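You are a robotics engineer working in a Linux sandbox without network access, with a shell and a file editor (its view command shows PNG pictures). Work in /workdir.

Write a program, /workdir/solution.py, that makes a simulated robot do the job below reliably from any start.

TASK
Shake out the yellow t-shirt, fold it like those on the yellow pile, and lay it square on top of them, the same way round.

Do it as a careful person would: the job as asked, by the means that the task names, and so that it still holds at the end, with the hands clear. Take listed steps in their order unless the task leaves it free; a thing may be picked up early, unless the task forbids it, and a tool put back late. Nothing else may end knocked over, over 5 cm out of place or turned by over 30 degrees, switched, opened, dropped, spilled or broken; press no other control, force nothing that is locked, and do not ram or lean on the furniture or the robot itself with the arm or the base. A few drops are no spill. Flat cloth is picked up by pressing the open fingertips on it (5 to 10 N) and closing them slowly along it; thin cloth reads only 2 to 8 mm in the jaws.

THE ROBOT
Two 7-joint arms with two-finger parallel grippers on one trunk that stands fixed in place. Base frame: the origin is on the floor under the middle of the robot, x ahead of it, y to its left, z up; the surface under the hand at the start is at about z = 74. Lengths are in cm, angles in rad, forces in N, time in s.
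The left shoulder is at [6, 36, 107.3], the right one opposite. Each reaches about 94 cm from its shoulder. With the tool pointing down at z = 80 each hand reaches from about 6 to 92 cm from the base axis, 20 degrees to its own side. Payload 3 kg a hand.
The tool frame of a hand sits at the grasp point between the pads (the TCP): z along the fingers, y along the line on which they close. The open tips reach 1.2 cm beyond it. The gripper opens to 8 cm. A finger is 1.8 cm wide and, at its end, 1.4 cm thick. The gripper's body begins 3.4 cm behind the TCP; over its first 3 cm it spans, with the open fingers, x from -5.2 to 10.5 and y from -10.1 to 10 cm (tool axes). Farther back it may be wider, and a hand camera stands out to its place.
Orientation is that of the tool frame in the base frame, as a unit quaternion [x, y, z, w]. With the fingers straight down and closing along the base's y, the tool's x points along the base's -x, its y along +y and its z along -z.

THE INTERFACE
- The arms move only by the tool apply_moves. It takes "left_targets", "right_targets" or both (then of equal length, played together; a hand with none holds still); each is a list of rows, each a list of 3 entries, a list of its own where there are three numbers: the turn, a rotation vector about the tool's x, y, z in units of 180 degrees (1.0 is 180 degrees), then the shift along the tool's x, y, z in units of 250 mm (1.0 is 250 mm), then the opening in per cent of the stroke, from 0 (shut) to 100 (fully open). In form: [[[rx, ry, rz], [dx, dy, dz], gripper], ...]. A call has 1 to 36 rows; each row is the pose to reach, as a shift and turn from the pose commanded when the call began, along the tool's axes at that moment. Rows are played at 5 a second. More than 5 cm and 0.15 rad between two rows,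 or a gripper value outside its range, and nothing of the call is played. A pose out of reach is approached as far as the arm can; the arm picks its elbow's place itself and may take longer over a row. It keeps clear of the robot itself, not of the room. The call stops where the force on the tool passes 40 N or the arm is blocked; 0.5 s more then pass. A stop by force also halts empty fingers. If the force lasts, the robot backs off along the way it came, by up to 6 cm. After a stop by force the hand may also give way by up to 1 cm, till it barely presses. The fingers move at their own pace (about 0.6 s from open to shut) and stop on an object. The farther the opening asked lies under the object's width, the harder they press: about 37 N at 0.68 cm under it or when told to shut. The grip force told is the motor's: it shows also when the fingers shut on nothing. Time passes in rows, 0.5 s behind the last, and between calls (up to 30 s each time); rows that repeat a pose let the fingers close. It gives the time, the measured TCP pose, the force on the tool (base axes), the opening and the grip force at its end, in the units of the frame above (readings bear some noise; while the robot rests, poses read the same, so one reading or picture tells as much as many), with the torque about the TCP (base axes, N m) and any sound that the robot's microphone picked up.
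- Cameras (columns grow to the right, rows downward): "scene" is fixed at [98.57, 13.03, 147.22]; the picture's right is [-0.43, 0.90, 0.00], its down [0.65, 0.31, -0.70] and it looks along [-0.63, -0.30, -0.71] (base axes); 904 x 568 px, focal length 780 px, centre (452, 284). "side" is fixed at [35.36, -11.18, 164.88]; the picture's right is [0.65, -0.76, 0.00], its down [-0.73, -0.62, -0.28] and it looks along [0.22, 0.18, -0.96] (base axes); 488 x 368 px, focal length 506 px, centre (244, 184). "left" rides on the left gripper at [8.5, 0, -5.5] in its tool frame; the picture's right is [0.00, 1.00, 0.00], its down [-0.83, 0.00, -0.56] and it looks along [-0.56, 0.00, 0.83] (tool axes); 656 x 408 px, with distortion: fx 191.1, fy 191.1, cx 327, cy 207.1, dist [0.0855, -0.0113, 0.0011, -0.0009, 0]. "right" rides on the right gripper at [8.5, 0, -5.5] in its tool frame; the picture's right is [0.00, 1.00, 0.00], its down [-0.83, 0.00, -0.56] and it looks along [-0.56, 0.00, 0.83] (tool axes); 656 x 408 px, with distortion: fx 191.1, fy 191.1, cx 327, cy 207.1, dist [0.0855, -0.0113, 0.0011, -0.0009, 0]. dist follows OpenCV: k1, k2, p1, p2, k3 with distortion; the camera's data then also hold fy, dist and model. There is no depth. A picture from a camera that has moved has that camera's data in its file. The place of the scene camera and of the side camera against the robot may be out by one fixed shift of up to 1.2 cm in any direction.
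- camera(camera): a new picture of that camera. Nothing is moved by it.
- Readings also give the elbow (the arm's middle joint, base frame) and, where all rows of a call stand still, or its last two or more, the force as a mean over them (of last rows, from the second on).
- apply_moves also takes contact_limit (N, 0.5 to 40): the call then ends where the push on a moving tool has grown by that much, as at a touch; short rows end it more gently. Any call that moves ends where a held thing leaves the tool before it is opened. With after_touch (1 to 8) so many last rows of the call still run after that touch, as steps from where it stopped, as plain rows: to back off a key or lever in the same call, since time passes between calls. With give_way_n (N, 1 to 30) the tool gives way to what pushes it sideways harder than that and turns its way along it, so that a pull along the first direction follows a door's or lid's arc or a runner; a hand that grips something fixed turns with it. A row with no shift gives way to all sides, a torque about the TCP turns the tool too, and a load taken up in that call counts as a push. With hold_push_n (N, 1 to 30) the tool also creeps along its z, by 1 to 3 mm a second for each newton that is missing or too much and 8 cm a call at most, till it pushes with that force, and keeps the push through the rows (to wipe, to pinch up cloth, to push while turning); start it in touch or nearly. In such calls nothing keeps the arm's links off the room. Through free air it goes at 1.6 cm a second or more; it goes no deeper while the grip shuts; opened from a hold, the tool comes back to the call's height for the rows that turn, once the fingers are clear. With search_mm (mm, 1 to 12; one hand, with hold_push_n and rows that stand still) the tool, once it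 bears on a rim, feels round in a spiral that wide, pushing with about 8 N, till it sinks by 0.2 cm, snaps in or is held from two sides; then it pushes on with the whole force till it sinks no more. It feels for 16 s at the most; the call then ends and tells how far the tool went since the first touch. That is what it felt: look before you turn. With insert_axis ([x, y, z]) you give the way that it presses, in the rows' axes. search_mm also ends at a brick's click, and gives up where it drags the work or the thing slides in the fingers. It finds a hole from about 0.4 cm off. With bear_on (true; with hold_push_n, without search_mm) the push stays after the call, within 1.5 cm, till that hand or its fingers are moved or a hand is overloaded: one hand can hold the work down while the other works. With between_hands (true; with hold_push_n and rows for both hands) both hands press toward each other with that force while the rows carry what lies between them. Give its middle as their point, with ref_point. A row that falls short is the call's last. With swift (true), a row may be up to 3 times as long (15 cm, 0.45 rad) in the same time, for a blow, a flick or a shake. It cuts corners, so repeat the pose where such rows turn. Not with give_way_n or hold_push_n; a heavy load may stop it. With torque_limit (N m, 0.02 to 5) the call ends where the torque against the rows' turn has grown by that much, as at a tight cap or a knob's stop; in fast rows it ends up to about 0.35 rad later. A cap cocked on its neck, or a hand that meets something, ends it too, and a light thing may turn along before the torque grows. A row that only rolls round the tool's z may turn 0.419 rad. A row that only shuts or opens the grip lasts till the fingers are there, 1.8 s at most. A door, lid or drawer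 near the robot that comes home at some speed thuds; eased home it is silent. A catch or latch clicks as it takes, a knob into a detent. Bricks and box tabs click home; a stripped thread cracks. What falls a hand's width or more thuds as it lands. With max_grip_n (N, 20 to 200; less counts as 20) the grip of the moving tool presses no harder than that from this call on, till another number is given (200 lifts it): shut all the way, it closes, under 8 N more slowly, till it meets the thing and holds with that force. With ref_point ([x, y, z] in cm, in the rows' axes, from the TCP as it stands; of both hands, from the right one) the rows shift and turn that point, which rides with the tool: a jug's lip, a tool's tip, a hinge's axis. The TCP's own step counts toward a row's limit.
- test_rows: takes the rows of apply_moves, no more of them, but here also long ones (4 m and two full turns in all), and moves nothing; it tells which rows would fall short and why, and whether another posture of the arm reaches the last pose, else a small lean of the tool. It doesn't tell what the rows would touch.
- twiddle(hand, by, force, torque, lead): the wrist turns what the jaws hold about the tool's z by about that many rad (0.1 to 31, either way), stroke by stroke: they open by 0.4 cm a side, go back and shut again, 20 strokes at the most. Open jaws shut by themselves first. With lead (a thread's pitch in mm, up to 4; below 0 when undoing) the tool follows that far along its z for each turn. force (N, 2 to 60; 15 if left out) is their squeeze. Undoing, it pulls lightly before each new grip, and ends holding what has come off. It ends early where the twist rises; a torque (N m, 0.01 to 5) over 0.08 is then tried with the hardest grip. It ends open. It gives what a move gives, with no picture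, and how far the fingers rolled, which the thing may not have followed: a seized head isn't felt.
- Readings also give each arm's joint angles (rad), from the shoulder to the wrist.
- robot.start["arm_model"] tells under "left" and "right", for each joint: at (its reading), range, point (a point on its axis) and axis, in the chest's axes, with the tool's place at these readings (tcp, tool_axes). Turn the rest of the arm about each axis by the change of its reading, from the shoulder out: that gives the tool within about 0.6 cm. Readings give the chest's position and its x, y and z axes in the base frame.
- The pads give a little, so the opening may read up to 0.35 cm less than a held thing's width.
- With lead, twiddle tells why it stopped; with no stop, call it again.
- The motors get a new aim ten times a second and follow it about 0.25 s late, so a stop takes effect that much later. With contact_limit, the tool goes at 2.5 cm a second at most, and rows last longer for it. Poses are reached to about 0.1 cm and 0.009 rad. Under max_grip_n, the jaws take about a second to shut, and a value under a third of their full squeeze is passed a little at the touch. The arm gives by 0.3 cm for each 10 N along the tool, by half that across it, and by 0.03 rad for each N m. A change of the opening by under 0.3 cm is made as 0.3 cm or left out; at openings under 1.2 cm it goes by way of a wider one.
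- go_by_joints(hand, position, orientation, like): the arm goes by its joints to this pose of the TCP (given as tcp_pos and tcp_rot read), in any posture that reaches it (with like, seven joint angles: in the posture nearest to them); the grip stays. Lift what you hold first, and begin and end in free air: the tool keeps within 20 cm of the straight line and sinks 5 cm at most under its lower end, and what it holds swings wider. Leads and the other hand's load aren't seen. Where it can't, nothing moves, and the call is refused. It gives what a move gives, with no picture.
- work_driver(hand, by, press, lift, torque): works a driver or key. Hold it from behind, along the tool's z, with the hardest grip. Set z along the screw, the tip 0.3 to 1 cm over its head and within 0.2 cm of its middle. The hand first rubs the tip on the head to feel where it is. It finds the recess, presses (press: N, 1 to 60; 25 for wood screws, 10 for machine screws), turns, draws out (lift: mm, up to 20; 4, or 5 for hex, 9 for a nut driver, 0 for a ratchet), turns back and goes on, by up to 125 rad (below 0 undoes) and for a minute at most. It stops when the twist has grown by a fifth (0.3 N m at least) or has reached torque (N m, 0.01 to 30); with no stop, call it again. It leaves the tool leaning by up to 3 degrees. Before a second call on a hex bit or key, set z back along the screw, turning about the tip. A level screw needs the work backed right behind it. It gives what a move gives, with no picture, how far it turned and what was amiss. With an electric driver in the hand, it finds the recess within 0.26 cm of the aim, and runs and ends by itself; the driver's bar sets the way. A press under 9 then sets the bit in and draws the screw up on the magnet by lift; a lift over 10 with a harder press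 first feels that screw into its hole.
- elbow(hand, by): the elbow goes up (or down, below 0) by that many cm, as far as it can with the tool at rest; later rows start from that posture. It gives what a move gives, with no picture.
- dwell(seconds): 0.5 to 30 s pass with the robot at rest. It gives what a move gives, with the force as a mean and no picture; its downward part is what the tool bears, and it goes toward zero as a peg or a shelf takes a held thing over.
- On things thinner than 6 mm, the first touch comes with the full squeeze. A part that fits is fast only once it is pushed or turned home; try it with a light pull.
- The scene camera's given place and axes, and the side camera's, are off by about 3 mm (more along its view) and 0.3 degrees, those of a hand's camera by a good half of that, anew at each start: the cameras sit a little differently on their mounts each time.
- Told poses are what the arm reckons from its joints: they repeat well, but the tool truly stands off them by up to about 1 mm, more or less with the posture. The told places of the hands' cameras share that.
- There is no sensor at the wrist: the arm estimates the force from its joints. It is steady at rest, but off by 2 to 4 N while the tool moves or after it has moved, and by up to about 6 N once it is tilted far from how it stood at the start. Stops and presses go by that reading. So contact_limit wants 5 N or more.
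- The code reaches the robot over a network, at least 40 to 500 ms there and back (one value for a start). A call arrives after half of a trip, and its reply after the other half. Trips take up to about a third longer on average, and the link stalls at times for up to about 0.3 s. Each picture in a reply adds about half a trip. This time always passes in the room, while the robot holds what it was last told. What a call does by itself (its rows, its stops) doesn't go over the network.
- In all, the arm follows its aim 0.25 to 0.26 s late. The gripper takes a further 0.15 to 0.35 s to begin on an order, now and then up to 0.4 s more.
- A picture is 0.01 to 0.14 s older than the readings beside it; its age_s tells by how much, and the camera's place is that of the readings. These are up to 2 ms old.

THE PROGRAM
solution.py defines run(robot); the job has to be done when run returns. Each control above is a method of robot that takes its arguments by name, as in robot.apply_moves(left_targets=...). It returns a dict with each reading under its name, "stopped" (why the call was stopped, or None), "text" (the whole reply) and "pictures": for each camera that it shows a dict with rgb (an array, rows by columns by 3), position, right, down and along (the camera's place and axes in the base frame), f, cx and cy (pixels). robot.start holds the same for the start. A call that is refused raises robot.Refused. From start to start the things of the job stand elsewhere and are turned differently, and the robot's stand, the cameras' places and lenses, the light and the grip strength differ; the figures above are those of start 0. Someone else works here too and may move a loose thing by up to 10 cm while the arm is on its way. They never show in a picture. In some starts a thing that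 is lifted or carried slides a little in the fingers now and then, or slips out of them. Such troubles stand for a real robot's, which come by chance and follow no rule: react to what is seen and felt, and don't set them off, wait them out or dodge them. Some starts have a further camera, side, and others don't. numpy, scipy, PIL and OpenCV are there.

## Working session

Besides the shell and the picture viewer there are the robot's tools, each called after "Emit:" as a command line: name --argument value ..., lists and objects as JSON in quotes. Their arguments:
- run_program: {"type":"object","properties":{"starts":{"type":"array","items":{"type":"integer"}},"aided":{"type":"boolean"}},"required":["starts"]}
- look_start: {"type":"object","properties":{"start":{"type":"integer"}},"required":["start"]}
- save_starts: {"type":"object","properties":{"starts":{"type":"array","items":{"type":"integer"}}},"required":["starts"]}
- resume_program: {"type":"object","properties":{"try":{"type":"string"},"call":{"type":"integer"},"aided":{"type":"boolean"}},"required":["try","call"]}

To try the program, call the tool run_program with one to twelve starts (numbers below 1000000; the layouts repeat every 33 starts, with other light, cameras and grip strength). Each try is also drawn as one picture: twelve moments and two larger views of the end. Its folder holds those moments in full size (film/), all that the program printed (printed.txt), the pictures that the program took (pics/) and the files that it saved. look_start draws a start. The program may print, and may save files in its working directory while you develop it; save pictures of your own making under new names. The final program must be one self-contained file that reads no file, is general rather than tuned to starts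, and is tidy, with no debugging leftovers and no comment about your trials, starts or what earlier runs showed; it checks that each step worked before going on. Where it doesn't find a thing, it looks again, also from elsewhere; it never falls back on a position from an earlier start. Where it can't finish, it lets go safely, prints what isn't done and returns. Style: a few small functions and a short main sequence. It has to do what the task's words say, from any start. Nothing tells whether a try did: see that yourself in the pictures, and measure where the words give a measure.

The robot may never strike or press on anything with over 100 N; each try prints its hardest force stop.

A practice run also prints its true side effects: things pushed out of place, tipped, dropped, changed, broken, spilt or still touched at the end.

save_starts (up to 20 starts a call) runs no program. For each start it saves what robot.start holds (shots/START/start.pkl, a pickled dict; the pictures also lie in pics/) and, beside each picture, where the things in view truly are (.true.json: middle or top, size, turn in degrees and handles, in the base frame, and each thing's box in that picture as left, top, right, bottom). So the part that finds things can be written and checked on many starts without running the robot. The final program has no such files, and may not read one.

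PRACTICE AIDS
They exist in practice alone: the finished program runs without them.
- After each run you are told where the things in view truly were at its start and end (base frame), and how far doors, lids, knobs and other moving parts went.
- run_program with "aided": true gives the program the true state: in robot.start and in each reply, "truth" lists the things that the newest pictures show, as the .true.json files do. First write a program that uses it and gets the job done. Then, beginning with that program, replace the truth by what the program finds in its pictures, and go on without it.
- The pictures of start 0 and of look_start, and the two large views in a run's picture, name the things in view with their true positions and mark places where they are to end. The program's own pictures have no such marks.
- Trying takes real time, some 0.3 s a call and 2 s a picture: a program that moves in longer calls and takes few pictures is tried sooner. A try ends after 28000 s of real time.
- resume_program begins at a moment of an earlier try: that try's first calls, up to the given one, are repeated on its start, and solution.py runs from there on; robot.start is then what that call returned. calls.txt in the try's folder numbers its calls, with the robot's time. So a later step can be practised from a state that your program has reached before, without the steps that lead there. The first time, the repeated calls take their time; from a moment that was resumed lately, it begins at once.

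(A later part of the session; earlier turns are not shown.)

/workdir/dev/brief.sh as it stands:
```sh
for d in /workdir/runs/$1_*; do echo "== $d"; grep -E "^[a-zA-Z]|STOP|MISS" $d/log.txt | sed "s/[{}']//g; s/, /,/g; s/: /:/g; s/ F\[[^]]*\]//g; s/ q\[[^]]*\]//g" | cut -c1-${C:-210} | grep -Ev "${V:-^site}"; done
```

Emit:
run_program --starts '[50,58,36,40,37,33,52,62,43,48,57,45]' --aided true

```text
start 50: the program ran to its end; ended at 251 s after 128 calls; force stops 0; side effects: none; picture: runs/031_start50/film.png
truly, at the start (base frame, cm): yellow t-shirt middle [74.4, 12.8, 77.0], its own corners (two of the hem, then the upper outer ends) [[68.1, 17.8, 74.2], [72.2, 10.6, 74.5], [69.8, 5.4, 74.1], [72.9, 23.2, 74.1]], the middle of its top edge [82.4, 6.5, 74.9], 18% lying open; potted nerve plant middle [59.0, 56.5, 77.3], turned -90.0 degrees; folded yellow t-shirt middle [76.0, -33.3, 77.1], turned -89.0 degrees; folded yellow t-shirt middle [76.8, -32.8, 75.0], turned -91.0 degrees; potted moss middle [59.0, 64.0, 76.5], turned -90.0 degrees; glasshouse roof middle [69.0, 64.0, 77.3], turned -90.0 degrees
truly, at the end (base frame, cm): yellow t-shirt middle [77.2, -33.8, 79.7], its own corners (two of the hem, then the upper outer ends) [[87.0, -28.6, 78.3], [85.7, -34.0, 80.2], [83.1, -35.8, 79.7], [81.6, -37.7, 80.8]], the middle of its top edge [89.3, -31.7, 78.3], 26% lying open; folded yellow t-shirt middle [77.9, -32.7, 77.1], turned -83.0 degrees; folded yellow t-shirt middle [79.0, -32.7, 75.0], turned -84.0 degrees; potted nerve plant middle [59.0, 56.5, 77.3], turned -90.0 degrees; potted moss middle [59.0, 64.0, 76.5], turned -90.0 degrees

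start 58: the program ran to its end; ended at 533 s after 220 calls; force stops 2, the hardest at 40 N; side effects: party tee on the floor; picture: runs/031_start58/film.png
truly, at the start (base frame, cm): yellow t-shirt middle [66.0, -3.0, 77.0], its own corners (two of the hem, then the upper outer ends) [[58.6, 0.0, 74.2], [64.6, -5.7, 74.5], [63.8, -11.3, 74.1], [61.6, 6.6, 74.1]], the middle of its top edge [75.5, -6.6, 74.9], 18% lying open; folded yellow t-shirt middle [66.0, -43.3, 77.1], turned -89.0 degrees; folded yellow t-shirt middle [66.8, -42.8, 75.0], turned -91.0 degrees; potted nerve plant middle [49.0, 46.5, 77.3], turned -90.0 degrees; glasshouse roof middle [59.0, 54.0, 77.3], turned -90.0 degrees; potted moss middle [49.0, 54.0, 76.5], turned -90.0 degrees; eaves frame middle [73.0, 54.0, 74.5], turned -90.0 degrees
truly, at the end (base frame, cm): yellow t-shirt middle [30.1, 34.1, 1.6], its own corners (two of the hem, then the upper outer ends) [[40.1, 21.4, 0.7], [39.0, 22.6, 0.2], [15.4, 40.5, 2.6], [14.0, 37.9, 1.4]], the middle of its top edge [16.8, 36.1, 0.2], 32% lying open; folded yellow t-shirt middle [66.0, -43.3, 77.1], turned -89.0 degrees; folded yellow t-shirt middle [66.8, -42.8, 75.0], turned -91.0 degrees; potted nerve plant middle [49.0, 46.5, 77.3], turned -90.0 degrees; potted moss middle [49.0, 54.0, 76.5], turned -90.0 degrees; glasshouse roof middle [59.0, 54.0, 77.3], turned -90.0 degrees
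The shirt is not folded and stacked: the left hand holds nothing.

start 36: the program ran to its end; ended at 240 s after 120 calls; force stops 0; side effects: none; picture: runs/031_start36/film.png
truly, at the start (base frame, cm): yellow t-shirt middle [66.5, -9.5, 77.0], its own corners (two of the hem, then the upper outer ends) [[59.3, -6.0, 74.2], [64.9, -12.1, 74.5], [63.7, -17.6, 74.1], [62.8, 0.3, 74.1]], the middle of its top edge [75.8, -13.8, 74.9], 18% lying open; potted nerve plant middle [44.0, 41.5, 77.3], turned -90.0 degrees; folded yellow t-shirt middle [61.0, -48.3, 77.1], turned -89.0 degrees; folded yellow t-shirt middle [61.9, -47.8, 75.0], turned -91.0 degrees; glasshouse roof middle [54.0, 49.0, 77.3], turned -90.0 degrees; potted moss middle [44.0, 49.0, 76.5], turned -90.0 degrees
truly, at the end (base frame, cm): yellow t-shirt middle [60.8, -49.2, 79.5], its own corners (two of the hem, then the upper outer ends) [[72.7, -42.0, 78.5], [73.4, -51.9, 78.6], [66.0, -43.2, 79.6], [62.6, -54.3, 80.2]], the middle of its top edge [72.8, -48.6, 78.7], 25% lying open; folded yellow t-shirt middle [62.2, -48.1, 77.1], turned -85.0 degrees; folded yellow t-shirt middle [63.4, -48.1, 75.0], turned -86.0 degrees; potted nerve plant middle [44.0, 41.5, 77.3], turned -90.0 degrees; potted moss middle [44.0, 49.0, 76.5], turned -90.0 degrees; glasshouse roof middle [54.0, 49.0, 77.3], turned -90.0 degrees

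start 40: the program ran to its end; ended at 519 s after 200 calls; force stops 0; side effects: none; picture: runs/031_start40/film.png
truly, at the start (base frame, cm): yellow t-shirt middle [47.3, 28.9, 77.0], its own corners (two of the hem, then the upper outer ends) [[39.2, 29.2, 74.2], [46.8, 25.9, 74.5], [47.9, 20.3, 74.1], [39.9, 36.4, 74.1]], the middle of its top edge [57.4, 28.6, 74.9], 18% lying open; folded yellow t-shirt middle [46.0, -13.3, 77.1], turned -89.0 degrees; folded yellow t-shirt middle [46.8, -12.8, 75.0], turned -91.0 degrees; potted nerve plant middle [29.0, 76.5, 77.3], turned -90.0 degrees
truly, at the end (base frame, cm): yellow t-shirt middle [44.7, -14.0, 79.5], its own corners (two of the hem, then the upper outer ends) [[56.3, -7.9, 78.6], [56.0, -18.2, 79.2], [50.8, -16.9, 79.6], [49.0, -19.8, 80.7]], the middle of its top edge [56.9, -15.1, 79.2], 28% lying open; folded yellow t-shirt middle [46.0, -13.3, 77.1], turned -89.0 degrees; folded yellow t-shirt middle [46.8, -12.8, 75.0], turned -91.0 degrees; potted nerve plant middle [29.0, 76.5, 77.3], turned -90.0 degrees; glasshouse roof middle [39.0, 84.0, 77.3], turned -90.0 degrees; potted moss middle [29.0, 84.0, 76.5], turned -90.0 degrees; eaves frame middle [53.0, 84.0, 74.5], turned -90.0 degrees

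start 37: the program ran to its end; ended at 482 s after 183 calls; force stops 2, the hardest at 40 N; side effects: none; picture: runs/031_start37/film.png
truly, at the start (base frame, cm): yellow t-shirt middle [59.8, 27.8, 77.0], its own corners (two of the hem, then the upper outer ends) [[51.9, 28.8, 74.2], [59.1, 24.8, 74.5], [59.8, 19.1, 74.1], [53.2, 35.9, 74.1]], the middle of its top edge [70.0, 26.7, 74.9], 17% lying open; folded yellow t-shirt middle [51.0, -18.3, 77.1], turned -89.0 degrees; potted nerve plant middle [34.0, 71.5, 77.3], turned -90.0 degrees; folded yellow t-shirt middle [51.8, -17.8, 75.0], turned -91.0 degrees; glasshouse roof middle [44.0, 79.0, 77.3], turned -90.0 degrees; eaves frame middle [58.0, 79.0, 74.5], turned -90.0 degrees; potted moss middle [34.0, 79.0, 76.5], turned -90.0 degrees
truly, at the end (base frame, cm): yellow t-shirt middle [46.4, 22.7, 74.6], its own corners (two of the hem, then the upper outer ends) [[37.7, 47.5, 77.4], [51.8, 43.4, 75.2], [70.9, 8.7, 74.2], [48.7, 15.6, 74.6]], the middle of its top edge [42.8, 2.8, 74.2], 62% lying open; folded yellow t-shirt middle [51.0, -18.3, 77.1], turned -89.0 degrees; folded yellow t-shirt middle [51.8, -17.8, 75.0], turned -91.0 degrees; potted nerve plant middle [34.0, 71.5, 77.3], turned -90.0 degrees; glasshouse roof middle [44.0, 79.0, 77.3], turned -90.0 degrees; potted moss middle [34.0, 79.0, 76.5], turned -90.0 degrees
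The shirt is not folded and stacked: the shirt does not lie open.

start 33: the program ran to its end; ended at 295 s after 127 calls; force stops 0; side effects: none; picture: runs/031_start33/film.png
truly, at the start (base frame, cm): yellow t-shirt middle [57.6, 2.6, 77.0], its own corners (two of the hem, then the upper outer ends) [[50.0, 5.2, 74.2], [56.3, -0.2, 74.5], [55.8, -5.8, 74.1], [52.8, 11.9, 74.1]], the middle of its top edge [67.3, -0.6, 74.9], 18% lying open; folded yellow t-shirt middle [56.0, -43.3, 77.1], turned -89.0 degrees; potted nerve plant middle [39.0, 46.5, 77.3], turned -90.0 degrees; folded yellow t-shirt middle [56.8, -42.8, 75.0], turned -91.0 degrees; glasshouse roof middle [49.0, 54.0, 77.3], turned -90.0 degrees
truly, at the end (base frame, cm): yellow t-shirt middle [54.3, -44.4, 79.3], its own corners (two of the hem, then the upper outer ends) [[65.1, -38.9, 78.9], [64.9, -50.0, 79.8], [60.2, -48.8, 79.3], [57.9, -47.6, 79.7]], the middle of its top edge [66.9, -42.8, 78.4], 30% lying open; folded yellow t-shirt middle [55.6, -43.2, 77.1], turned -89.0 degrees; folded yellow t-shirt middle [56.4, -43.5, 75.0], turned -90.0 degrees; potted nerve plant middle [39.0, 46.5, 77.3], turned -90.0 degrees; potted moss middle [39.0, 54.0, 76.5], turned -90.0 degrees; glasshouse roof middle [49.0, 54.0, 77.3], turned -90.0 degrees; eaves frame middle [63.0, 54.0, 74.5], turned -90.0 degrees

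start 52: the program ran to its end; ended at 641 s after 270 calls; force stops 0; side effects: none; picture: runs/031_start52/film.png
truly, at the start (base frame, cm): yellow t-shirt middle [56.0, -7.3, 77.0], its own corners (two of the hem, then the upper outer ends) [[48.0, -6.4, 74.2], [55.2, -10.3, 74.5], [56.0, -16.0, 74.1], [49.2, 0.7, 74.1]], the middle of its top edge [66.1, -8.3, 74.9], 18% lying open; folded yellow t-shirt middle [51.0, -48.3, 77.1], turned -89.0 degrees; folded yellow t-shirt middle [51.9, -47.8, 75.0], turned -91.0 degrees; eaves frame middle [58.0, 49.0, 74.5], turned -90.0 degrees; potted nerve plant middle [34.0, 41.5, 77.3], turned -90.0 degrees
truly, at the end (base frame, cm): yellow t-shirt middle [48.5, -47.4, 79.4], its own corners (two of the hem, then the upper outer ends) [[59.4, -41.8, 78.3], [57.8, -55.5, 79.8], [56.4, -52.1, 79.7], [52.7, -51.9, 80.2]], the middle of its top edge [60.9, -48.7, 78.3], 28% lying open; folded yellow t-shirt middle [49.1, -47.0, 77.1], turned -95.0 degrees; folded yellow t-shirt middle [49.8, -47.9, 75.0], turned -95.0 degrees; glasshouse roof middle [44.0, 49.0, 77.3], turned -90.0 degrees; potted moss middle [34.0, 49.0, 76.5], turned -90.0 degrees; potted nerve plant middle [34.0, 41.5, 77.3], turned -90.0 degrees; eaves frame middle [58.0, 49.0, 74.5], turned -90.0 degrees
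The shirt is not folded and stacked: the shirt does not lie square on the pile.

start 62: the program ran to its end; ended at 273 s after 115 calls; force stops 0; side effects: none; picture: runs/031_start62/film.png
truly, at the start (base frame, cm): yellow t-shirt middle [63.4, -0.9, 77.0], its own corners (two of the hem, then the upper outer ends) [[55.4, 0.1, 74.2], [62.6, -3.9, 74.5], [63.3, -9.5, 74.1], [56.7, 7.2, 74.1]], the middle of its top edge [73.5, -2.1, 74.9], 17% lying open; folded yellow t-shirt middle [56.0, -38.3, 77.1], turned -89.0 degrees; potted nerve plant middle [39.0, 51.5, 77.3], turned -90.0 degrees; folded yellow t-shirt middle [56.8, -37.8, 75.0], turned -91.0 degrees
truly, at the end (base frame, cm): yellow t-shirt middle [54.5, -37.5, 79.6], its own corners (two of the hem, then the upper outer ends) [[65.8, -32.1, 78.8], [66.1, -43.6, 79.8], [60.2, -36.7, 79.1], [58.3, -41.8, 79.4]], the middle of its top edge [66.7, -36.4, 78.3], 27% lying open; folded yellow t-shirt middle [55.7, -37.1, 77.1], turned -87.0 degrees; potted nerve plant middle [39.0, 51.5, 77.3], turned -90.0 degrees; folded yellow t-shirt middle [56.8, -36.8, 75.0], turned -90.0 degrees; potted moss middle [39.0, 59.0, 76.5], turned -90.0 degrees; glasshouse roof middle [49.0, 59.0, 77.3], turned -90.0 degrees; eaves frame middle [63.0, 59.0, 74.5], turned -90.0 degrees

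start 43: the program ran to its end; ended at 492 s after 196 calls; force stops 1, the hardest at 40 N; side effects: none; picture: runs/031_start43/film.png
truly, at the start (base frame, cm): yellow t-shirt middle [53.3, -5.0, 77.0], its own corners (two of the hem, then the upper outer ends) [[46.1, -1.5, 74.2], [51.7, -7.6, 74.5], [50.5, -13.2, 74.1], [49.7, 4.8, 74.1]], the middle of its top edge [62.5, -9.4, 74.9], 18% lying open; folded yellow t-shirt middle [46.0, -43.3, 77.1], turned -89.0 degrees; folded yellow t-shirt middle [46.8, -42.8, 75.0], turned -91.0 degrees; eaves frame middle [53.0, 54.0, 74.5], turned -90.0 degrees; glasshouse roof middle [39.0, 54.0, 77.3], turned -90.0 degrees
truly, at the end (base frame, cm): yellow t-shirt middle [44.7, -43.6, 79.5], its own corners (two of the hem, then the upper outer ends) [[55.0, -40.9, 79.2], [56.7, -50.0, 79.6], [51.4, -44.1, 78.8], [50.0, -49.2, 79.4]], the middle of its top edge [56.3, -41.8, 78.4], 27% lying open; folded yellow t-shirt middle [45.9, -43.3, 77.1], turned -89.0 degrees; folded yellow t-shirt middle [46.8, -42.8, 75.0], turned -91.0 degrees; glasshouse roof middle [39.0, 54.0, 77.3], turned -90.0 degrees; potted nerve plant middle [29.0, 46.5, 77.3], turned -90.0 degrees; potted moss middle [29.0, 54.0, 76.5], turned -90.0 degrees; eaves frame middle [53.0, 54.0, 74.5], turned -90.0 degrees

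start 48: the program ran to its end; ended at 537 s after 220 calls; force stops 0; side effects: none; picture: runs/031_start48/film.png
truly, at the start (base frame, cm): yellow t-shirt middle [61.6, 8.9, 77.0], its own corners (two of the hem, then the upper outer ends) [[53.9, 11.3, 74.2], [60.4, 6.1, 74.5], [60.1, 0.4, 74.1], [56.4, 18.0, 74.1]], the middle of its top edge [71.4, 6.1, 74.9], 18% lying open; folded yellow t-shirt middle [61.0, -38.3, 77.1], turned -89.0 degrees; folded yellow t-shirt middle [61.8, -37.8, 75.0], turned -91.0 degrees; potted nerve plant middle [44.0, 51.5, 77.3], turned -90.0 degrees; glasshouse roof middle [54.0, 59.0, 77.3], turned -90.0 degrees; potted moss middle [44.0, 59.0, 76.5], turned -90.0 degrees
truly, at the end (base frame, cm): yellow t-shirt middle [46.5, 29.6, 75.8], its own corners (two of the hem, then the upper outer ends) [[43.0, 9.4, 74.7], [42.6, 14.9, 76.9], [54.8, 37.7, 74.1], [50.5, 34.9, 74.1]], the middle of its top edge [46.5, 45.5, 75.4], 31% lying open; folded yellow t-shirt middle [61.0, -38.3, 77.1], turned -89.0 degrees; potted nerve plant middle [44.0, 51.5, 77.3], turned -90.0 degrees; folded yellow t-shirt middle [61.8, -37.8, 75.0], turned -91.0 degrees; potted moss middle [44.0, 59.0, 76.5], turned -90.0 degrees; glasshouse roof middle [54.0, 59.0, 77.3], turned -90.0 degrees
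The shirt is not folded and stacked: the shirt did not come open.

start 57: the program ran to its end; ended at 191 s after 82 calls; force stops 0; side effects: none; picture: runs/031_start57/film.png
truly, at the start (base frame, cm): yellow t-shirt middle [64.1, 21.4, 77.0], its own corners (two of the hem, then the upper outer ends) [[56.1, 20.5, 74.2], [64.1, 18.4, 74.5], [66.1, 13.0, 74.1], [55.7, 27.7, 74.1]], the middle of its top edge [74.2, 22.7, 74.9], 18% lying open; folded yellow t-shirt middle [61.0, -23.3, 77.1], turned -89.0 degrees; folded yellow t-shirt middle [61.8, -22.8, 75.0], turned -91.0 degrees; potted nerve plant middle [44.0, 66.5, 77.3], turned -90.0 degrees; potted moss middle [44.0, 74.0, 76.5], turned -90.0 degrees; glasshouse roof middle [54.0, 74.0, 77.3], turned -90.0 degrees
truly, at the end (base frame, cm): yellow t-shirt middle [59.8, -23.6, 79.6], its own corners (two of the hem, then the upper outer ends) [[70.9, -20.0, 79.4], [70.7, -29.1, 79.5], [65.6, -21.6, 79.6], [64.6, -27.8, 80.9]], the middle of its top edge [71.8, -23.5, 78.6], 27% lying open; folded yellow t-shirt middle [61.0, -23.3, 77.1], turned -89.0 degrees; folded yellow t-shirt middle [61.8, -22.8, 75.0], turned -91.0 degrees; potted nerve plant middle [44.0, 66.5, 77.3], turned -90.0 degrees; potted moss middle [44.0, 74.0, 76.5], turned -90.0 degrees; glasshouse roof middle [54.0, 74.0, 77.3], turned -90.0 degrees

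start 45: the program ran to its end; ended at 236 s after 104 calls; force stops 0; side effects: none; picture: runs/031_start45/film.png
truly, at the start (base frame, cm): yellow t-shirt middle [58.0, 14.0, 77.0], its own corners (two of the hem, then the upper outer ends) [[50.0, 13.5, 74.2], [57.8, 11.0, 74.5], [59.5, 5.5, 74.1], [49.9, 20.8, 74.1]], the middle of its top edge [68.1, 14.8, 74.9], 18% lying open; folded yellow t-shirt middle [51.0, -28.3, 77.1], turned -89.0 degrees; folded yellow t-shirt middle [51.8, -27.8, 75.0], turned -91.0 degrees; potted nerve plant middle [34.0, 61.5, 77.3], turned -90.0 degrees
truly, at the end (base frame, cm): yellow t-shirt middle [49.9, -28.3, 79.7], its own corners (two of the hem, then the upper outer ends) [[61.8, -21.7, 78.8], [59.5, -31.9, 79.1], [54.5, -29.7, 79.3], [53.9, -32.8, 81.3]], the middle of its top edge [61.8, -27.7, 78.3], 26% lying open; folded yellow t-shirt middle [51.0, -28.3, 77.1], turned -89.0 degrees; folded yellow t-shirt middle [51.8, -27.8, 75.0], turned -91.0 degrees; potted nerve plant middle [34.0, 61.5, 77.3], turned -90.0 degrees; glasshouse roof middle [44.0, 69.0, 77.3], turned -90.0 degrees; potted moss middle [34.0, 69.0, 76.5], turned -90.0 degrees; eaves frame middle [58.0, 69.0, 74.5], turned -90.0 degrees
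```

```bash
cd /workdir; C=150 V='^tension|^straighten' sh dev/brief.sh 031 | sed 's/coll:/c/; s/shou:/s/; s/slee:/sl/; s/cuff:/cu/; s/armp:/a/; s/side:/si/; s/hem:/h/; s/\.0\b//g' | head -330
```

```text
== /workdir/runs/031_start33
measure 3.8 0.97 553
site [55.6,-43.5] -3.105 [20.4,22.8,3.8,31.8,37,6.5,6.5,5.7]
tail [47.7,3.7] [-0.2,-1] length 48.9
tail [44.3,-7] [-0.1,-1] length 57.1
fit [60.8,-6.7] 136.9 c(1,1),s(1,1),sl(0.5,1),cu(0,1),a(0,1),si(0,0.7),h(0,0) [-15.8,41.9]
fit [45.1,-18] 87.8 c(0.1,1),s(0.1,1),sl(0,1),cu(0,0.9),a(0,0.8),si(0,0.7),h(0.2,0) 55 49
line [-9.7,1.6] [-9.7,43.5] True False
fit [44.6,-15.8] 88.1 c(1,1),s(0.3,1),sl(0,0.8),cu(0,0.9),a(0,0.5),si(0,0.8),h(0,0) 0 0
line [-9.7,0.5] [-9.7,44.4] False False
fit [43.3,-17.1] 89 c(1,1),s(0.1,1),sl(0,0.8),cu(0,0.8),a(0,0.8),si(0,1),h(0.4,0.9) 14 10
line [-9.7,1.2] [-9.7,46.4] True True
strip [53.6,-17.8] 1.59 [21,47] 0.963 424 [-2.7,14.3]
pile [55.6,-43.4] -3.119 [20.4,22.7] 0.94
[88] t=216 w=1400 n=4 g65 contact_limit r:[55.8,-49.4,76.3] y-1.56 L0.00,0.36 o7.97 STOP stopped in row 4 (right hand):the force on the tool changed
pile [55.2,-37.8] -3.054 [20.4,22.8] 0.94
strip [53.6,-17.8] 1.58 [21.1,47.1] 0.961 443 [-2.7,14.5]
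middle pinch 0.61 0.7
run-up -3.5
stack [-0.7,-1.2] [1.4,1.3] [22.5,25.3] bulge 1.2 457 [0.5,-0.4]
pile [55.1,-38.3] -3.065 [23.3,25.6] 0.94
pile [55.1,-44] 3.142 [23.3,25.6] 0.94
END None
== /workdir/runs/031_start36
measure 3.6 0.96 564
site [60.6,-48.6] -3.119 [20.5,22.8,3.6,36.8,37,1.4,5.9,15]
tail [45.8,-1.8] [-0.3,-1] length 49.3
tail [47.7,-13.5] [0.5,-0.9] length 58
fit [61.3,-14.4] 135.9 c(1,1),s(1,1),sl(0.7,1),cu(0,1),a(0,0.8),si(0,0.8),h(0,0) [-16.6,44.3]
fit [45.4,-24.4] 85 c(1,1),s(0.4,1),sl(0,1),cu(0,1),a(0,0.8),si(0,0.7),h(0.1,0.3) 63 74
line [-9.7,0.9] [-9.7,45.5] True True
strip [53.4,-18.8] 1.58 [19.7,47.4] 0.921 465 [-0.3,14.5]
pile [60.5,-48.6] -3.118 [20.4,22.7] 0.94
[68] t=147.8 w=977 n=5 g66 contact_limit r:[60.7,-51.4,76.1] y-1.55 L-0.01,0.35 o8.01 MISS 2.6 STOP stopped in row 3 (right hand):the force on the too
[70] t=151.9 w=983 n=6 g65 contact_limit r:[60.7,-47.4,76.4] y-1.55 L-0.01,0.35 o8.01 MISS 2.4 STOP stopped in row 4 (right hand):the force on the too
pile [60.1,-35.9] -3.065 [20.4,22.8] 0.94
[77] t=161.5 w=993 n=4 g65 contact_limit r:[61.1,-45.8,76.3] y-1.50 L-0.02,0.35 o8.01 STOP stopped in row 3 (right hand):the force on the tool changed
pile [59.7,-34.3] -3.017 [20.4,22.7] 0.94
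strip [53.4,-18.8] 1.58 [19.7,47.4] 0.921 464 [-0.3,14.5]
middle pinch 0.73 0.68
run-up -3
stack [0.4,-0.5] [0.3,1.3] [20.4,24.7] bulge 1 368 [0.5,0.8]
pile [59.3,-34.9] -2.985 [21.2,25] 0.93
pile [61.5,-49.3] -3.024 [21.7,25] 0.92
END None
== /workdir/runs/031_start37
measure 3.6 0.97 569
site [50.6,-18.3] -3.117 [20.3,22.6,3.6,26.5,37,22.7,22.7,0]
tail [48,31.7] [0,-1] length 46.8
tail [39.6,33.9] [-0.3,-0.9] length 46.2
tail [53.4,25] [0,-1] length 52.2
tail [50.7,21.4] [-0.3,-0.9] length 54.6
fit [55.4,41.4] -141.9 c(1,0.1),s(1,0),sl(1,0),cu(1,0),a(1,0),si(0.5,0),h(0,0) [-15.4,6.2]
tail [47.9,24.6] [0.4,-0.9] length 52.2
tail [39.8,24.7] [-0.2,-1] length 52.8
tail [37.8,29.5] [0.2,-1] length 49.8
tail [37.7,29.1] [-0.6,-0.8] length 50.1
SETBACK the shirt did not come open
pile [50.6,-18.3] -3.117 [20.3,22.6] 0.94
tail [49.1,42.7] [0.1,-1] length 38.6
tail [41.4,29.9] [-0.6,-0.8] length 48.7
tail [52.8,19.2] [-0,-1] length 56.4
fit [64.4,38] -140.2 c(1,1),s(1,1),sl(1,0.8),cu(1,0),a(0.8,0),si(1,0),h(0.2,0) [-24,10.4]
[150] t=394.7 w=2549 n=11 g33 hold_push_n l:[39.9,-3.6,75.3] y-1.97 L0.00,-0.00 o3.57 STOP stopped in row 7 (left hand):the force on the tool passed i
tail [38.1,20] [-0.1,-1] length 56.6
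[159] t=418.8 w=2696 n=11 g24 hold_push_n r:[37.9,20,75.2] y1.52 L0.00,0.00 o3.99 STOP stopped in row 7 (right hand):the force on the tool passed it
fit [59.9,9.6] 140.1 c(1,1),s(1,1),sl(0.5,1),cu(0,1),a(0,0.8),si(0,0.7),h(0,0) [-18.6,40.3]
fit [80.6,21.1] -179.7 c(0,0),s(0,0),sl(0,0),cu(0,0),a(0,0),si(0.8,0.3),h(1,1) 0 0
SETBACK the shirt does not lie open
END the shirt does not lie open
== /workdir/runs/031_start40
measure 3.2 0.95 559
site [45.6,-13.5] -3.117 [20.6,22.9,3.2,21.5,37,27.5,27.5,0]
tail [47.4,33.9] [-0.2,-1] length 48.7
tail [50.5,24.2] [-0,-1] length 56.1
fit [26.2,9.4] 53.3 c(0,0),s(0,0.3),sl(0,0.2),cu(0,0.4),a(0,0.3),si(0,0.4),h(0.8,0.8) [15,45.1]
tail [44.3,27.4] [-0.3,-1] length 53.8
fit [18.4,14] 33 c(0,0),s(0,0),sl(0,0),cu(0,0),a(0,0),si(0.2,0.9),h(0.8,0.6) [21.6,40.9]
tail [48.1,26.2] [0.3,-1] length 54.6
fit [59.5,15.8] 141.3 c(1,1),s(1,1),sl(0.7,1),cu(0,1),a(0,0.8),si(0,0.6),h(0,0) [-18.6,38.6]
fit [63.3,13.2] 129.7 c(1,1),s(1,0.2),sl(0.9,0),cu(0.8,0),a(0.2,0),si(0.3,0),h(0.1,0.2) 25 31
SETBACK the shirt does not lie open
pile [45.7,-13.4] -3.117 [20.5,22.9] 0.94
tail [39.3,29.7] [-0.5,-0.8] length 52.8
tail [51.7,29.2] [-0.2,-1] length 52.5
tail [46.9,26.1] [-0.4,-0.9] length 54.7
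fit [64.5,43.1] -141.6 c(1,1),s(1,1),sl(1,0.6),cu(1,0),a(0.8,0),si(1,0),h(0.4,0) [-23.6,11.3]
tail [39.6,26.2] [-0.5,-0.8] length 55.3
fit [62.8,15.8] 144.2 c(1,1),s(1,1),sl(1,1),cu(0.3,1),a(0.2,0.8),si(0,0.6),h(0,0) [-18.8,40.3]
fit [44,1.2] 91.1 c(0,0.2),s(0,0.6),sl(0,1),cu(0,0.8),a(0,0.5),si(0,1),h(0.4,1) 0 0
line [-9.7,2] [-9.7,46.7] False False
fit [46.4,4.8] 91.6 c(1,1),s(0.5,1),sl(0,1),cu(0,0.9),a(0,1),si(0,1),h(0.5,1) 62 67
line [-9.7,0.7] [-9.7,46.8] True True
strip [54.1,2.7] 1.58 [19.9,47.3] 0.966 446 [-2.1,13.7]
pile [45.6,-13.5] -3.117 [20.6,22.9] 0.94
middle pinch 0.66 0.76
run-up -4
stack [-0,-1.5] [1.9,1.2] [22.6,25.6] bulge 1.3 435 [1.1,-0]
END None
== /workdir/runs/031_start43
measure 3 0.97 554
site [45.7,-43.3] -3.118 [20.3,22.7,3,21.8,37,6.7,6.7,0]
tail [47.8,2.5] [-0.1,-1] length 50
tail [48.3,-7.3] [0.2,-1] length 57.3
fit [59.5,-7.9] 134.7 c(1,1),s(1,1),sl(0.6,1),cu(0,0.9),a(0,1),si(0,0.8),h(0,0) [-16.1,42.6]
fit [42.1,-14.8] 81.7 c(0.8,1),s(0,1),sl(0,1),cu(0,1),a(0,1),si(0,0.3),h(0,0) 56 53
SETBACK the shirt does not lie open
pile [45.6,-43.2] 3.142 [20.3,22.6] 0.95
tail [52.2,6.5] [-0.1,-1] length 47.2
tail [41,3.8] [-0.4,-0.9] length 49.6
tail [46.6,-4] [0.1,-1] length 54.9
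fit [22.4,-7.9] 56 c(0,0),s(0,0.3),sl(0,0.7),cu(0,0.9),a(0,0),si(0,0.4),h(0.3,1) [7.9,44.9]
tail [46.7,-0.1] [-0.2,-1] length 51.9
[109] t=255.7 w=1777 n=11 g36 hold_push_n l:[46.8,-0.1,75.2] y-1.81 L-0.00,0.00 o2.34 STOP stopped in row 8 (left hand):the force on the tool passed i
tail [36.4,0.1] [-0.3,-0.9] length 53.3
fit [37.1,29.9] -91.8 c(0.2,0),s(0.7,0),sl(1,0),cu(0.9,0),a(0,0),si(0.5,0),h(0.9,0) [3.8,-3.6]
tail [43.8,1.4] [-0.3,-1] length 51
tail [40.6,-4.5] [-0,-1] length 55.8
fit [57.8,-9.3] 134.3 c(1,1),s(1,1),sl(0.5,1),cu(0,1),a(0,0.8),si(0,0.6),h(0,0) [-18.1,42.6]
fit [43.8,-18.4] 84.6 c(0.9,0.1),s(0.1,0.9),sl(0,1),cu(0,0.8),a(0,0.8),si(0,1),h(0.8,1) 79 66
line [-9.7,1.3] [-9.7,46.1] True True
strip [53.3,-16.9] 1.58 [19.8,46.6] 0.953 435 [-2.9,13.3]
pile [45.7,-43.4] -3.117 [20.5,22.7] 0.94
middle pinch 0.74 0.7
run-up -4
stack [-0.5,-0.3] [0.9,1.3] [21.7,24.4] bulge 0.7 461 [0.6,0.5]
END None
== /workdir/runs/031_start45
measure 3.4 0.97 555
site [50.5,-28.6] -3.118 [20.4,22.8,3.4,26.2,37,12.4,12.4,0]
tail [47.6,19.4] [-0.3,-1] length 48.3
tail [47.7,5.8] [0.4,-0.9] length 58.5
fit [60.7,-2.4] 136.9 c(1,1),s(1,1),sl(0.6,1),cu(0,0.9),a(0,1),si(0,0.6),h(0,0) [-17.1,43]
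fit [43,-11] 81.5 c(0.9,1),s(0,1),sl(0,1),cu(0,0.9),a(0,0.8),si(0,0.7),h(0,0.2) 56 60
line [-9.7,1.3] [-9.7,44.7] True False
fit [44.6,-12.2] 86.3 c(1,1),s(0.3,1),sl(0,1),cu(0,1),a(0,0.8),si(0,1),h(0.5,1) 0 0
line [-9.7,1.4] [-9.7,46.2] False True
fit [44.1,-11.5] 90.5 c(1,1),s(0.3,1),sl(0,1),cu(0,0.9),a(0,1),si(0,1),h(0.4,1) 0 0
line [-9.7,0.4] [-9.7,47] True True
strip [53.8,-11.1] 1.57 [19.8,47.3] 0.95 465 [-1.5,14.6]
pile [50.5,-28.5] -3.118 [20.4,22.8] 0.94
middle pinch 0.7 0.7
run-up -4
stack [-0.7,-1.2] [0.1,0.9] [21.2,25] bulge 1.3 430 [0.2,-0.5]
END None
== /workdir/runs/031_start48
measure 3.6 0.95 551
site [60.4,-38.5] 3.142 [20.3,22.6,3.6,36.5,37,8,8,5.9]
tail [48.4,8.1] [-0.3,-0.9] length 49.3
tail [48.1,-2.6] [0.3,-0.9] length 57.4
fit [60.5,-5.9] 138.5 c(1,1),s(1,1),sl(0.6,1),cu(0,1),a(0,0.8),si(0,0.7),h(0,0) [-17.7,41.7]
fit [44.7,-16.3] 89.2 c(1,1),s(0.1,1),sl(0,1),cu(0,1),a(0,0.8),si(0,0.6),h(0.1,0) 59 48
SETBACK the shirt does not lie open
pile [60.4,-38.5] -3.119 [20.2,22.6] 0.94
tail [54.1,9.2] [-0,-1] length 49
tail [43.1,7.7] [-0.2,-1] length 49.9
tail [48.3,-3.3] [0.2,-1] length 57.9
fit [59.4,-6.2] 135.9 c(1,1),s(1,1),sl(0.5,1),cu(0,0.9),a(0,1),si(0,0.6),h(0,0) [-16.8,41.9]
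fit [83.1,4.4] -179.5 c(0,0),s(0,0),sl(0,0),cu(0,0),a(0,0),si(0.7,0),h(1,1) 46 41
SETBACK the shirt does not lie open
pile [60.5,-38.5] 3.142 [20.3,22.3] 0.95
tail [50.3,10.9] [-0.3,-1] length 47.3
tail [48.2,5.2] [0.1,-1] length 51.5
tail [44.8,2.7] [-0,-1] length 53.5
fit [83.3,11.1] -179.9 c(0,0),s(0,0),sl(0,0),cu(0,0),a(0,0),si(0.1,0.3),h(1,1) [-23.7,42.2]
tail [45.5,8.4] [-0.4,-0.9] length 49.2
tail [43.8,4.2] [0.1,-1] length 52.4
tail [41.7,9.9] [-0.4,-0.9] length 48.6
tail [49.1,0.4] [0.3,-0.9] length 55.2
fit [83.8,8.4] 176.1 c(0,0),s(0,0),sl(0,0),cu(0,0),a(0,0),si(0.1,0.2),h(1,1) [-23.6,44.5]
tail [41.8,6.7] [-0.1,-1] length 50.8
SETBACK the shirt did not come open
END the shirt did not come open
== /workdir/runs/031_start50
measure 3.6 0.96 539
site [75.8,-33.4] -3.117 [20.5,22.6,3.6,50.8,48.8,8,26.8,20.6]
tail [57.8,14.2] [-0.3,-1] length 48.7
tail [57.6,1.5] [0.2,-1] length 58.2
fit [67.5,-6.7] 134.7 c(1,1),s(1,1),sl(0.2,1),cu(0,1),a(0,0.8),si(0,0.7),h(0,0) [-15.9,42.8]
fit [57.4,-17.5] 87.6 c(1,1),s(0.1,1),sl(0,1),cu(0,0.9),a(0,0.8),si(0,0.8),h(0,0.7) 88 125
line [-9.7,1.5] [-9.7,46.2] True True
strip [63.6,2.3] 1.58 [19.2,47] 0.953 455 [-1.4,14.7]
pile [75.9,-33.4] -3.11 [20.5,22.8] 0.94
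[66] t=138 w=943 n=5 g65 contact_limit r:[76.1,-38.6,76.1] y-1.54 L-0.01,0.35 o7.98 STOP stopped in row 4 (right hand):the force on the tool changed
[68] t=141.1 w=946 n=5 g64 contact_limit r:[76.1,-37.4,76.3] y-1.54 L-0.02,0.35 o7.98 MISS 3.1 STOP stopped in row 3 (right hand):the force on the too
[70] t=144.3 w=949 n=6 g63 contact_limit r:[76.2,-36.3,76.2] y-1.54 L-0.02,0.35 o7.98 MISS 5.4 STOP stopped in row 3 (right hand):the force on the too
[72] t=147.5 w=952 n=8 g61 contact_limit r:[76.3,-34.6,76.2] y-1.54 L-0.02,0.35 o7.98 MISS 7.1 STOP stopped in row 3 (right hand):the force on the too
[74] t=150.7 w=956 n=9 g60 contact_limit r:[76.4,-33,76.1] y-1.54 L-0.02,0.35 o7.98 MISS 9 STOP stopped in row 3 (right hand):the force on the too
pile [75.7,-21.5] -3.017 [20.4,22.9] 0.93
[81] t=161.4 w=969 n=5 g62 contact_limit r:[77.1,-29.1,76.6] y-1.45 L-0.04,0.35 o7.98 STOP stopped in row 5 (right hand):the force on the tool changed
[83] t=164.6 w=972 n=5 g61 contact_limit r:[77.2,-27.7,76.4] y-1.45 L-0.04,0.35 o7.98 MISS 2.7 STOP stopped in row 3 (right hand):the force on the too
pile [75,-16.2] -2.964 [20.4,22.7] 0.94
strip [63.7,2.3] 1.58 [19.4,47.1] 0.946 452 [-1.3,14.7]
middle pinch 0.76 0.65
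run-up -1.5
stack [0.2,-1.1] [-0.2,0.9] [20.1,24.7] bulge 1.2 461 [0.6,-1]
pile [75.2,-16.2] -2.949 [20.7,24.9] 0.95
pile [78,-33] -3.042 [20.9,24.9] 0.94
END None
== /workdir/runs/031_start52
measure 3.2 0.95 551
site [51,-48.1] -3.119 [20.6,22.9,3.2,27,37,1.9,1.9,6.6]
tail [46.8,-0.6] [-0.3,-1] length 48.7
tail [47.9,-12.8] [0.2,-1] length 57.8
fit [61.7,-12.4] 137.3 c(1,1),s(1,1),sl(0.7,1),cu(0,1),a(0,1),si(0,0.7),h(0,0) [-16.3,43.2]
fit [46.2,-23.2] 90.3 c(0.9,1),s(0,1),sl(0,1),cu(0,0.9),a(0,0.8),si(0,1),h(0.4,1) 77 80
line [-9.7,1.8] [-9.7,46.5] True True
strip [53.7,-22.4] 1.58 [19.6,47.3] 0.96 436 [-0.8,14.4]
pile [51,-48] 3.142 [20.8,22.8] 0.93
[66] t=160.2 w=1020 n=5 g66 contact_limit r:[50.8,-53.4,76.4] y-1.57 L0.00,0.34 o7.96 STOP stopped in row 4 (right hand):the force on the tool changed
pile [50.7,-41.4] -3.069 [20.5,22.9] 0.94
strip [53.7,-22.4] 1.58 [19.6,47.3] 0.961 437 [-0.9,14.4]
middle pinch 0.62 0.54
run-up -3
stack [-0.4,-1.8] [-0.5,0.7] [20.6,25.4] bulge 1.7 460 [0.3,-1.5]
SETBACK the shirt does not lie square on the pile
pile [51.1,-41] -3.078 [21.3,25.5] 0.94
pile [50.7,-41.4] -3.079 [20.5,22.8] 0.94
pile [50.7,-41.4] -3.07 [20.5,22.9] 0.94
[124] t=282 w=1659 n=5 g51 contact_limit r:[50,-33.1,76.5] y1.64 L0.03,-0.34 o7.96 STOP stopped in row 5 (right hand):the force on the tool change
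[126] t=285.9 w=1662 n=5 g53 contact_limit r:[50,-34.5,76.3] y1.64 L0.03,-0.34 o7.96 MISS 2.2 STOP stopped in row 3 (right hand):the force on the to
pile [50.5,-45.6] 3.142 [20.5,22.8] 0.94
[133] t=297.7 w=1675 n=4 g53 contact_limit r:[51.1,-36.2,76.4] y1.57 L-0.00,-0.34 o7.96 STOP stopped in row 4 (right hand):the force on the tool chang
pile [50.2,-47.4] 3.07 [20.5,23] 0.94
tail [51.7,9.2] [0.2,-1] length 41.6
tail [49.9,-6.3] [0.1,-1] length 53
fit [59.8,21.2] -136.7 c(0.1,0),s(0.4,0),sl(1,0),cu(1,0),a(0.7,0),si(0.9,0),h(0,0) [-18.2,8.6]
tail [40.7,-6.7] [-0.5,-0.9] length 53.9
fit [55.1,-13] 134.8 c(1,1),s(1,1),sl(0.4,1),cu(0,0.9),a(0,0.8),si(0,0.7),h(0,0) [-19.5,39.7]
fit [44.2,-21.2] 88 c(0,0),s(0,0.3),sl(0,1),cu(0,0.9),a(0,0.8),si(0,0.9),h(0.5,0.7) 0 0
line [-9.7,2.7] [-9.7,45.4] False False
fit [44.9,-20.4] 89.9 c(1,1),s(0.3,1),sl(0,0.9),cu(0,0.9),a(0,0.8),si(0,1),h(0.2,1) 15 23
line [-9.7,1.2] [-9.7,46.4] True True
strip [54.3,-22.7] 1.59 [19.7,47.3] 0.965 415 [-1.2,13.7]
pile [50.2,-47.4] 3.069 [20.5,22.9] 0.94
[224] t=541.5 w=2958 n=5 g66 contact_limit r:[49.3,-55.2,76.2] y-1.65 L0.02,0.34 o8 MISS 3.2 STOP stopped in row 2 (right hand):the force on the too
pile [50.1,-43.1] 3.142 [20.5,23.1] 0.93
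pile [49.6,-41.1] -3.112 [20.6,22.9] 0.94
strip [54.1,-22.7] 1.58 [19.7,47.3] 0.961 422 [-1.3,13.8]
middle pinch 0.5 0.64
run-up -4
stack [-0.9,-1.1] [2.2,0.7] [23.6,24.7] bulge 1.8 366 [-0.2,-0.8]
SETBACK the shirt does not lie square on the pile
pile [49.8,-41.5] 3.142 [23.8,25.3] 0.91
pile [49.3,-47.5] 3.051 [24,25.3] 0.91
END the shirt does not lie square on the pile
== /workdir/runs/031_start57
measure 3.6 0.93 568
site [60.5,-23.5] -3.109 [20.3,22.6,3.6,36.2,37,17.5,17.5,0]
tail [50.1,22.7] [0.1,-1] length 49.7
tail [38.1,14.5] [-0.7,-0.8] length 56.8
fit [59.3,0.3] 133.7 c(1,1),s(1,1),sl(0.7,1),cu(0,1),a(0,0.8),si(0,0.7),h(0,0) [-17.4,44.6]
fit [44.6,-7.9] 83.5 c(1,1),s(0.3,1),sl(0,0.9),cu(0,0.8),a(0,0.7),si(0,1),h(0.7,1) 61 109
line [-9.7,1.2] [-9.7,46.6] True True
strip [53.3,-6.7] 1.57 [19.3,47.3] 0.954 525 [-0.7,14.4]
pile [60.4,-23.4] 3.142 [20.1,22.6] 0.95
middle pinch 0.64 0.46
run-up -4
stack [-0.3,-1.1] [1.2,1.1] [21.8,24.8] bulge 1 493 [-0,-0.1]
END None
== /workdir/runs/031_start58
measure 3.4 0.93 543
site [65.8,-43.5] -3.119 [20.4,22.8,3.4,41.5,39.5,6.5,11.8,15.9]
tail [48.3,3.9] [-0.3,-1] length 48.8
tail [45.8,0.5] [-0,-1] length 51.5
tail [44.2,1.4] [-0.3,-0.9] length 51.1
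tail [43.2,-0.7] [-0.6,-0.8] length 52.7
tail [46.2,-3] [-0.2,-1] length 54.1
fit [36.8,33.1] -87.9 c(0,0),s(0.9,0),sl(1,0),cu(0.9,0),a(0.7,0),si(0.3,0),h(0.6,0) [4.3,-0.2]
tail [53.2,-3.8] [-0.1,-1] length 54.5
SETBACK the shirt is not in view
pile [65.7,-43.5] -3.118 [20.4,22.7] 0.94
tail [55.3,28.2] [-0.5,-0.9] length 32.1
tail [50.8,1.8] [-0.4,-0.9] length 50.3
tail [46.4,8] [0,-1] length 46
tail [44.3,-3.2] [-0.4,-0.9] length 54.5
SETBACK the shirt is not in view
pile [65.7,-43.5] -3.117 [20.4,22.7] 0.95
tail [50.5,4.7] [-0.5,-0.9] length 48.2
tail [45,-0.3] [0,-1] length 52.2
tail [45.2,1.7] [0.1,-1] length 50.7
tail [44.8,3.2] [-0.2,-1] length 49.7
tail [42.5,21.4] [-0.3,-1] length 37.5
[209] t=514.3 w=3111 n=11 g49 hold_push_n l:[42.5,21.5,75.2] y-1.84 L-0.00,0.00 o0.87 STOP stopped in row 10 (left hand):the force on the tool passed 
[210] t=515.2 w=3111 n=1 g49 l:[42.5,21.4,75.2] y-1.84 L-0.00,-0.00 o0 STOP stopped in row 1 (left hand):the force on the tool passed its limit at 4
SETBACK the left hand holds nothing
END the left hand holds nothing
== /workdir/runs/031_start62
measure 3.6 0.91 544
site [55.7,-38.1] 3.142 [20.5,22.8,3.6,32,37,8,8,1.6]
tail [44.7,8.5] [-0.5,-0.9] length 49.4
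tail [50.7,0.2] [0.5,-0.8] length 55.6
fit [59.4,-5.3] 137.9 c(0.9,1),s(1,1),sl(0.7,1),cu(0,1),a(0,0.8),si(0,0.7),h(0,0) [-17.5,40.7]
fit [45.2,-17] 90.1 c(1,0.9),s(0.2,0.8),sl(0,1),cu(0,0.9),a(0,0.5),si(0,0.9),h(0.2,0) 71 66
line [-9.7,1.9] [-9.7,42.6] True False
fit [44.5,-14.3] 91.1 c(1,1),s(0.3,1),sl(0,1),cu(0,1),a(0,0.8),si(0,1),h(0.2,1) 0 0
line [-9.7,1.3] [-9.7,46.2] False True
fit [45.3,-16.1] 90.3 c(1,1),s(0.4,1),sl(0,1),cu(0,0.9),a(0,0.8),si(0,1),h(0.5,1) 34 31
line [-9.7,0.5] [-9.7,46.7] True True
strip [54.4,-15.6] 1.6 [19.9,47.1] 0.97 449 [-1.5,14.5]
pile [55.7,-38.2] -3.118 [20.5,22.7] 0.94
pile [55.5,-36.9] -3.092 [20.4,22.8] 0.94
strip [54.4,-15.6] 1.59 [20,47] 0.97 450 [-1.5,14.5]
middle pinch 0.66 0.64
run-up -3
stack [-0.2,-1.4] [0.4,1.2] [21.1,25.4] bulge 0.9 380 [-0.2,-0.4]
pile [55.6,-37] -3.127 [21.7,25.9] 0.95
END None
```

```bash
cd /workdir && cat dev/pick.py dev/tv.py dev/mont.py; python3 dev/pick.py 031 '^stack' all
```

```text
"""pick.py run regex offset [starts]: files of the pictures just before log lines that match"""
import sys,glob,re,os
run,rx,which=sys.argv[1],sys.argv[2],sys.argv[3]
for d in sorted(glob.glob(f'/workdir/runs/{run}_*'),key=lambda d:int(d.split('start')[-1])):
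    if len(sys.argv)>4 and d.split('start')[-1] not in sys.argv[4:]: continue
    last=None; out=[]
    for l in open(d+'/log.txt'):
        m=re.match(r'\[(\d+)\] look (left|right)',l)
        if m: last=f'{d}/c{int(m[1]):03d}_{m[2]}.png'
        elif re.match(rx,l): out.append(last)
    print(*(out if which=='all' else out[int(which):][:1] if len(out)>max(int(which),-int(which)-1) else []))
"""tv.py out cols file... : top views centred on the shirt, with true key points"""
import sys; sys.path.insert(0,'/workdir/dev')
from vis import *; from mont import montage
import os
out,cols=sys.argv[1],int(sys.argv[2])
hx,hy,res=[float(v) for v in os.environ.get('BOX','32,38,0.2').split(',')]
ims=[];fs=sys.argv[3:]
for f in fs:
    p=load(f); t=p.get('truth')
    if 'C' in os.environ: c=[float(v) for v in os.environ['C'].split(',')]
    elif t: c=t['centre']
    else:
        big=top(p,74.3,20,110,-30,70,0.5,False).astype(float); b,g,r=np.moveaxis(big,-1,0)
        m=((r-b>0.3*(r+b)+4)&(g>0.55*r)&(g<0.95*r)).astype(np.uint8)
        n,lab,st,ce=cv2.connectedComponentsWithStats(m)
        ok=[i for i in range(1,n) if st[i,4]>400]
        i=min(ok,key=lambda i:ce[i][0]) if ok else 0
        c=[110-ce[i][1]*0.5,70-ce[i][0]*0.5]
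    x1,y1=round(c[0]+hx),round(c[1]+hy)
    im=top(p,z=float(os.environ.get('Z',74.3)),x0=x1-2*hx,x1=x1,y0=y1-2*hy,y1=y1,res=res)
    if t and not os.environ.get('NOT'):
        for q,col in zip(t['own_corners']+[t['neck']],[(0,0,255),(255,0,255),(255,0,0),(255,255,0),(0,0,0)]):
            cv2.circle(im,(int((y1-q[1])/res),int((x1-q[0])/res)),3,col,-1)
    ims.append(im)
cv2.imwrite(out,montage(ims,cols,labels=[f.split('runs/')[-1].replace('start','').replace('.png','') for f in fs]))
import sys, cv2, numpy as np
def montage(ims, cols, w=None, labels=None):
    if w is None: w=ims[0].shape[1]
    out=[]
    for i,im in enumerate(ims):
        if im.ndim==2: im=cv2.cvtColor(im,cv2.COLOR_GRAY2BGR)
        h=int(round(im.shape[0]*w/im.shape[1]))
        im=cv2.resize(im,(w,h),interpolation=cv2.INTER_AREA if w<im.shape[1] else cv2.INTER_CUBIC)
        if labels is not None:
            cv2.putText(im,str(labels[i]),(4,16),0,0.5,(0,0,0),3);cv2.putText(im,str(labels[i]),(4,16),0,0.5,(255,255,255),1)
        out.append(im)
    H=max(i.shape[0] for i in out)
    rows=(len(out)+cols-1)//cols
    M=np.zeros((rows*H,cols*w,3),np.uint8)
    for i,im in enumerate(out):
        r,c=divmod(i,cols); M[r*H:r*H+im.shape[0],c*w:(c+1)*w]=im
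    return M
if __name__=='__main__':
    out,cols,w=sys.argv[1],int(sys.argv[2]),int(sys.argv[3])
    fs=sys.argv[4:]
    cv2.imwrite(out,montage([cv2.imread(f) for f in fs],cols,w,['/'.join(f.split('/')[-3::2]) for f in fs]))
/workdir/runs/031_start33/c106_right.png
/workdir/runs/031_start36/c095_right.png

/workdir/runs/031_start40/c190_right.png
/workdir/runs/031_start43/c186_right.png
/workdir/runs/031_start45/c094_right.png

/workdir/runs/031_start50/c101_right.png
/workdir/runs/031_start52/c084_right.png /workdir/runs/031_start52/c249_right.png
/workdir/runs/031_start57/c072_right.png

/workdir/runs/031_start62/c103_right.png
```

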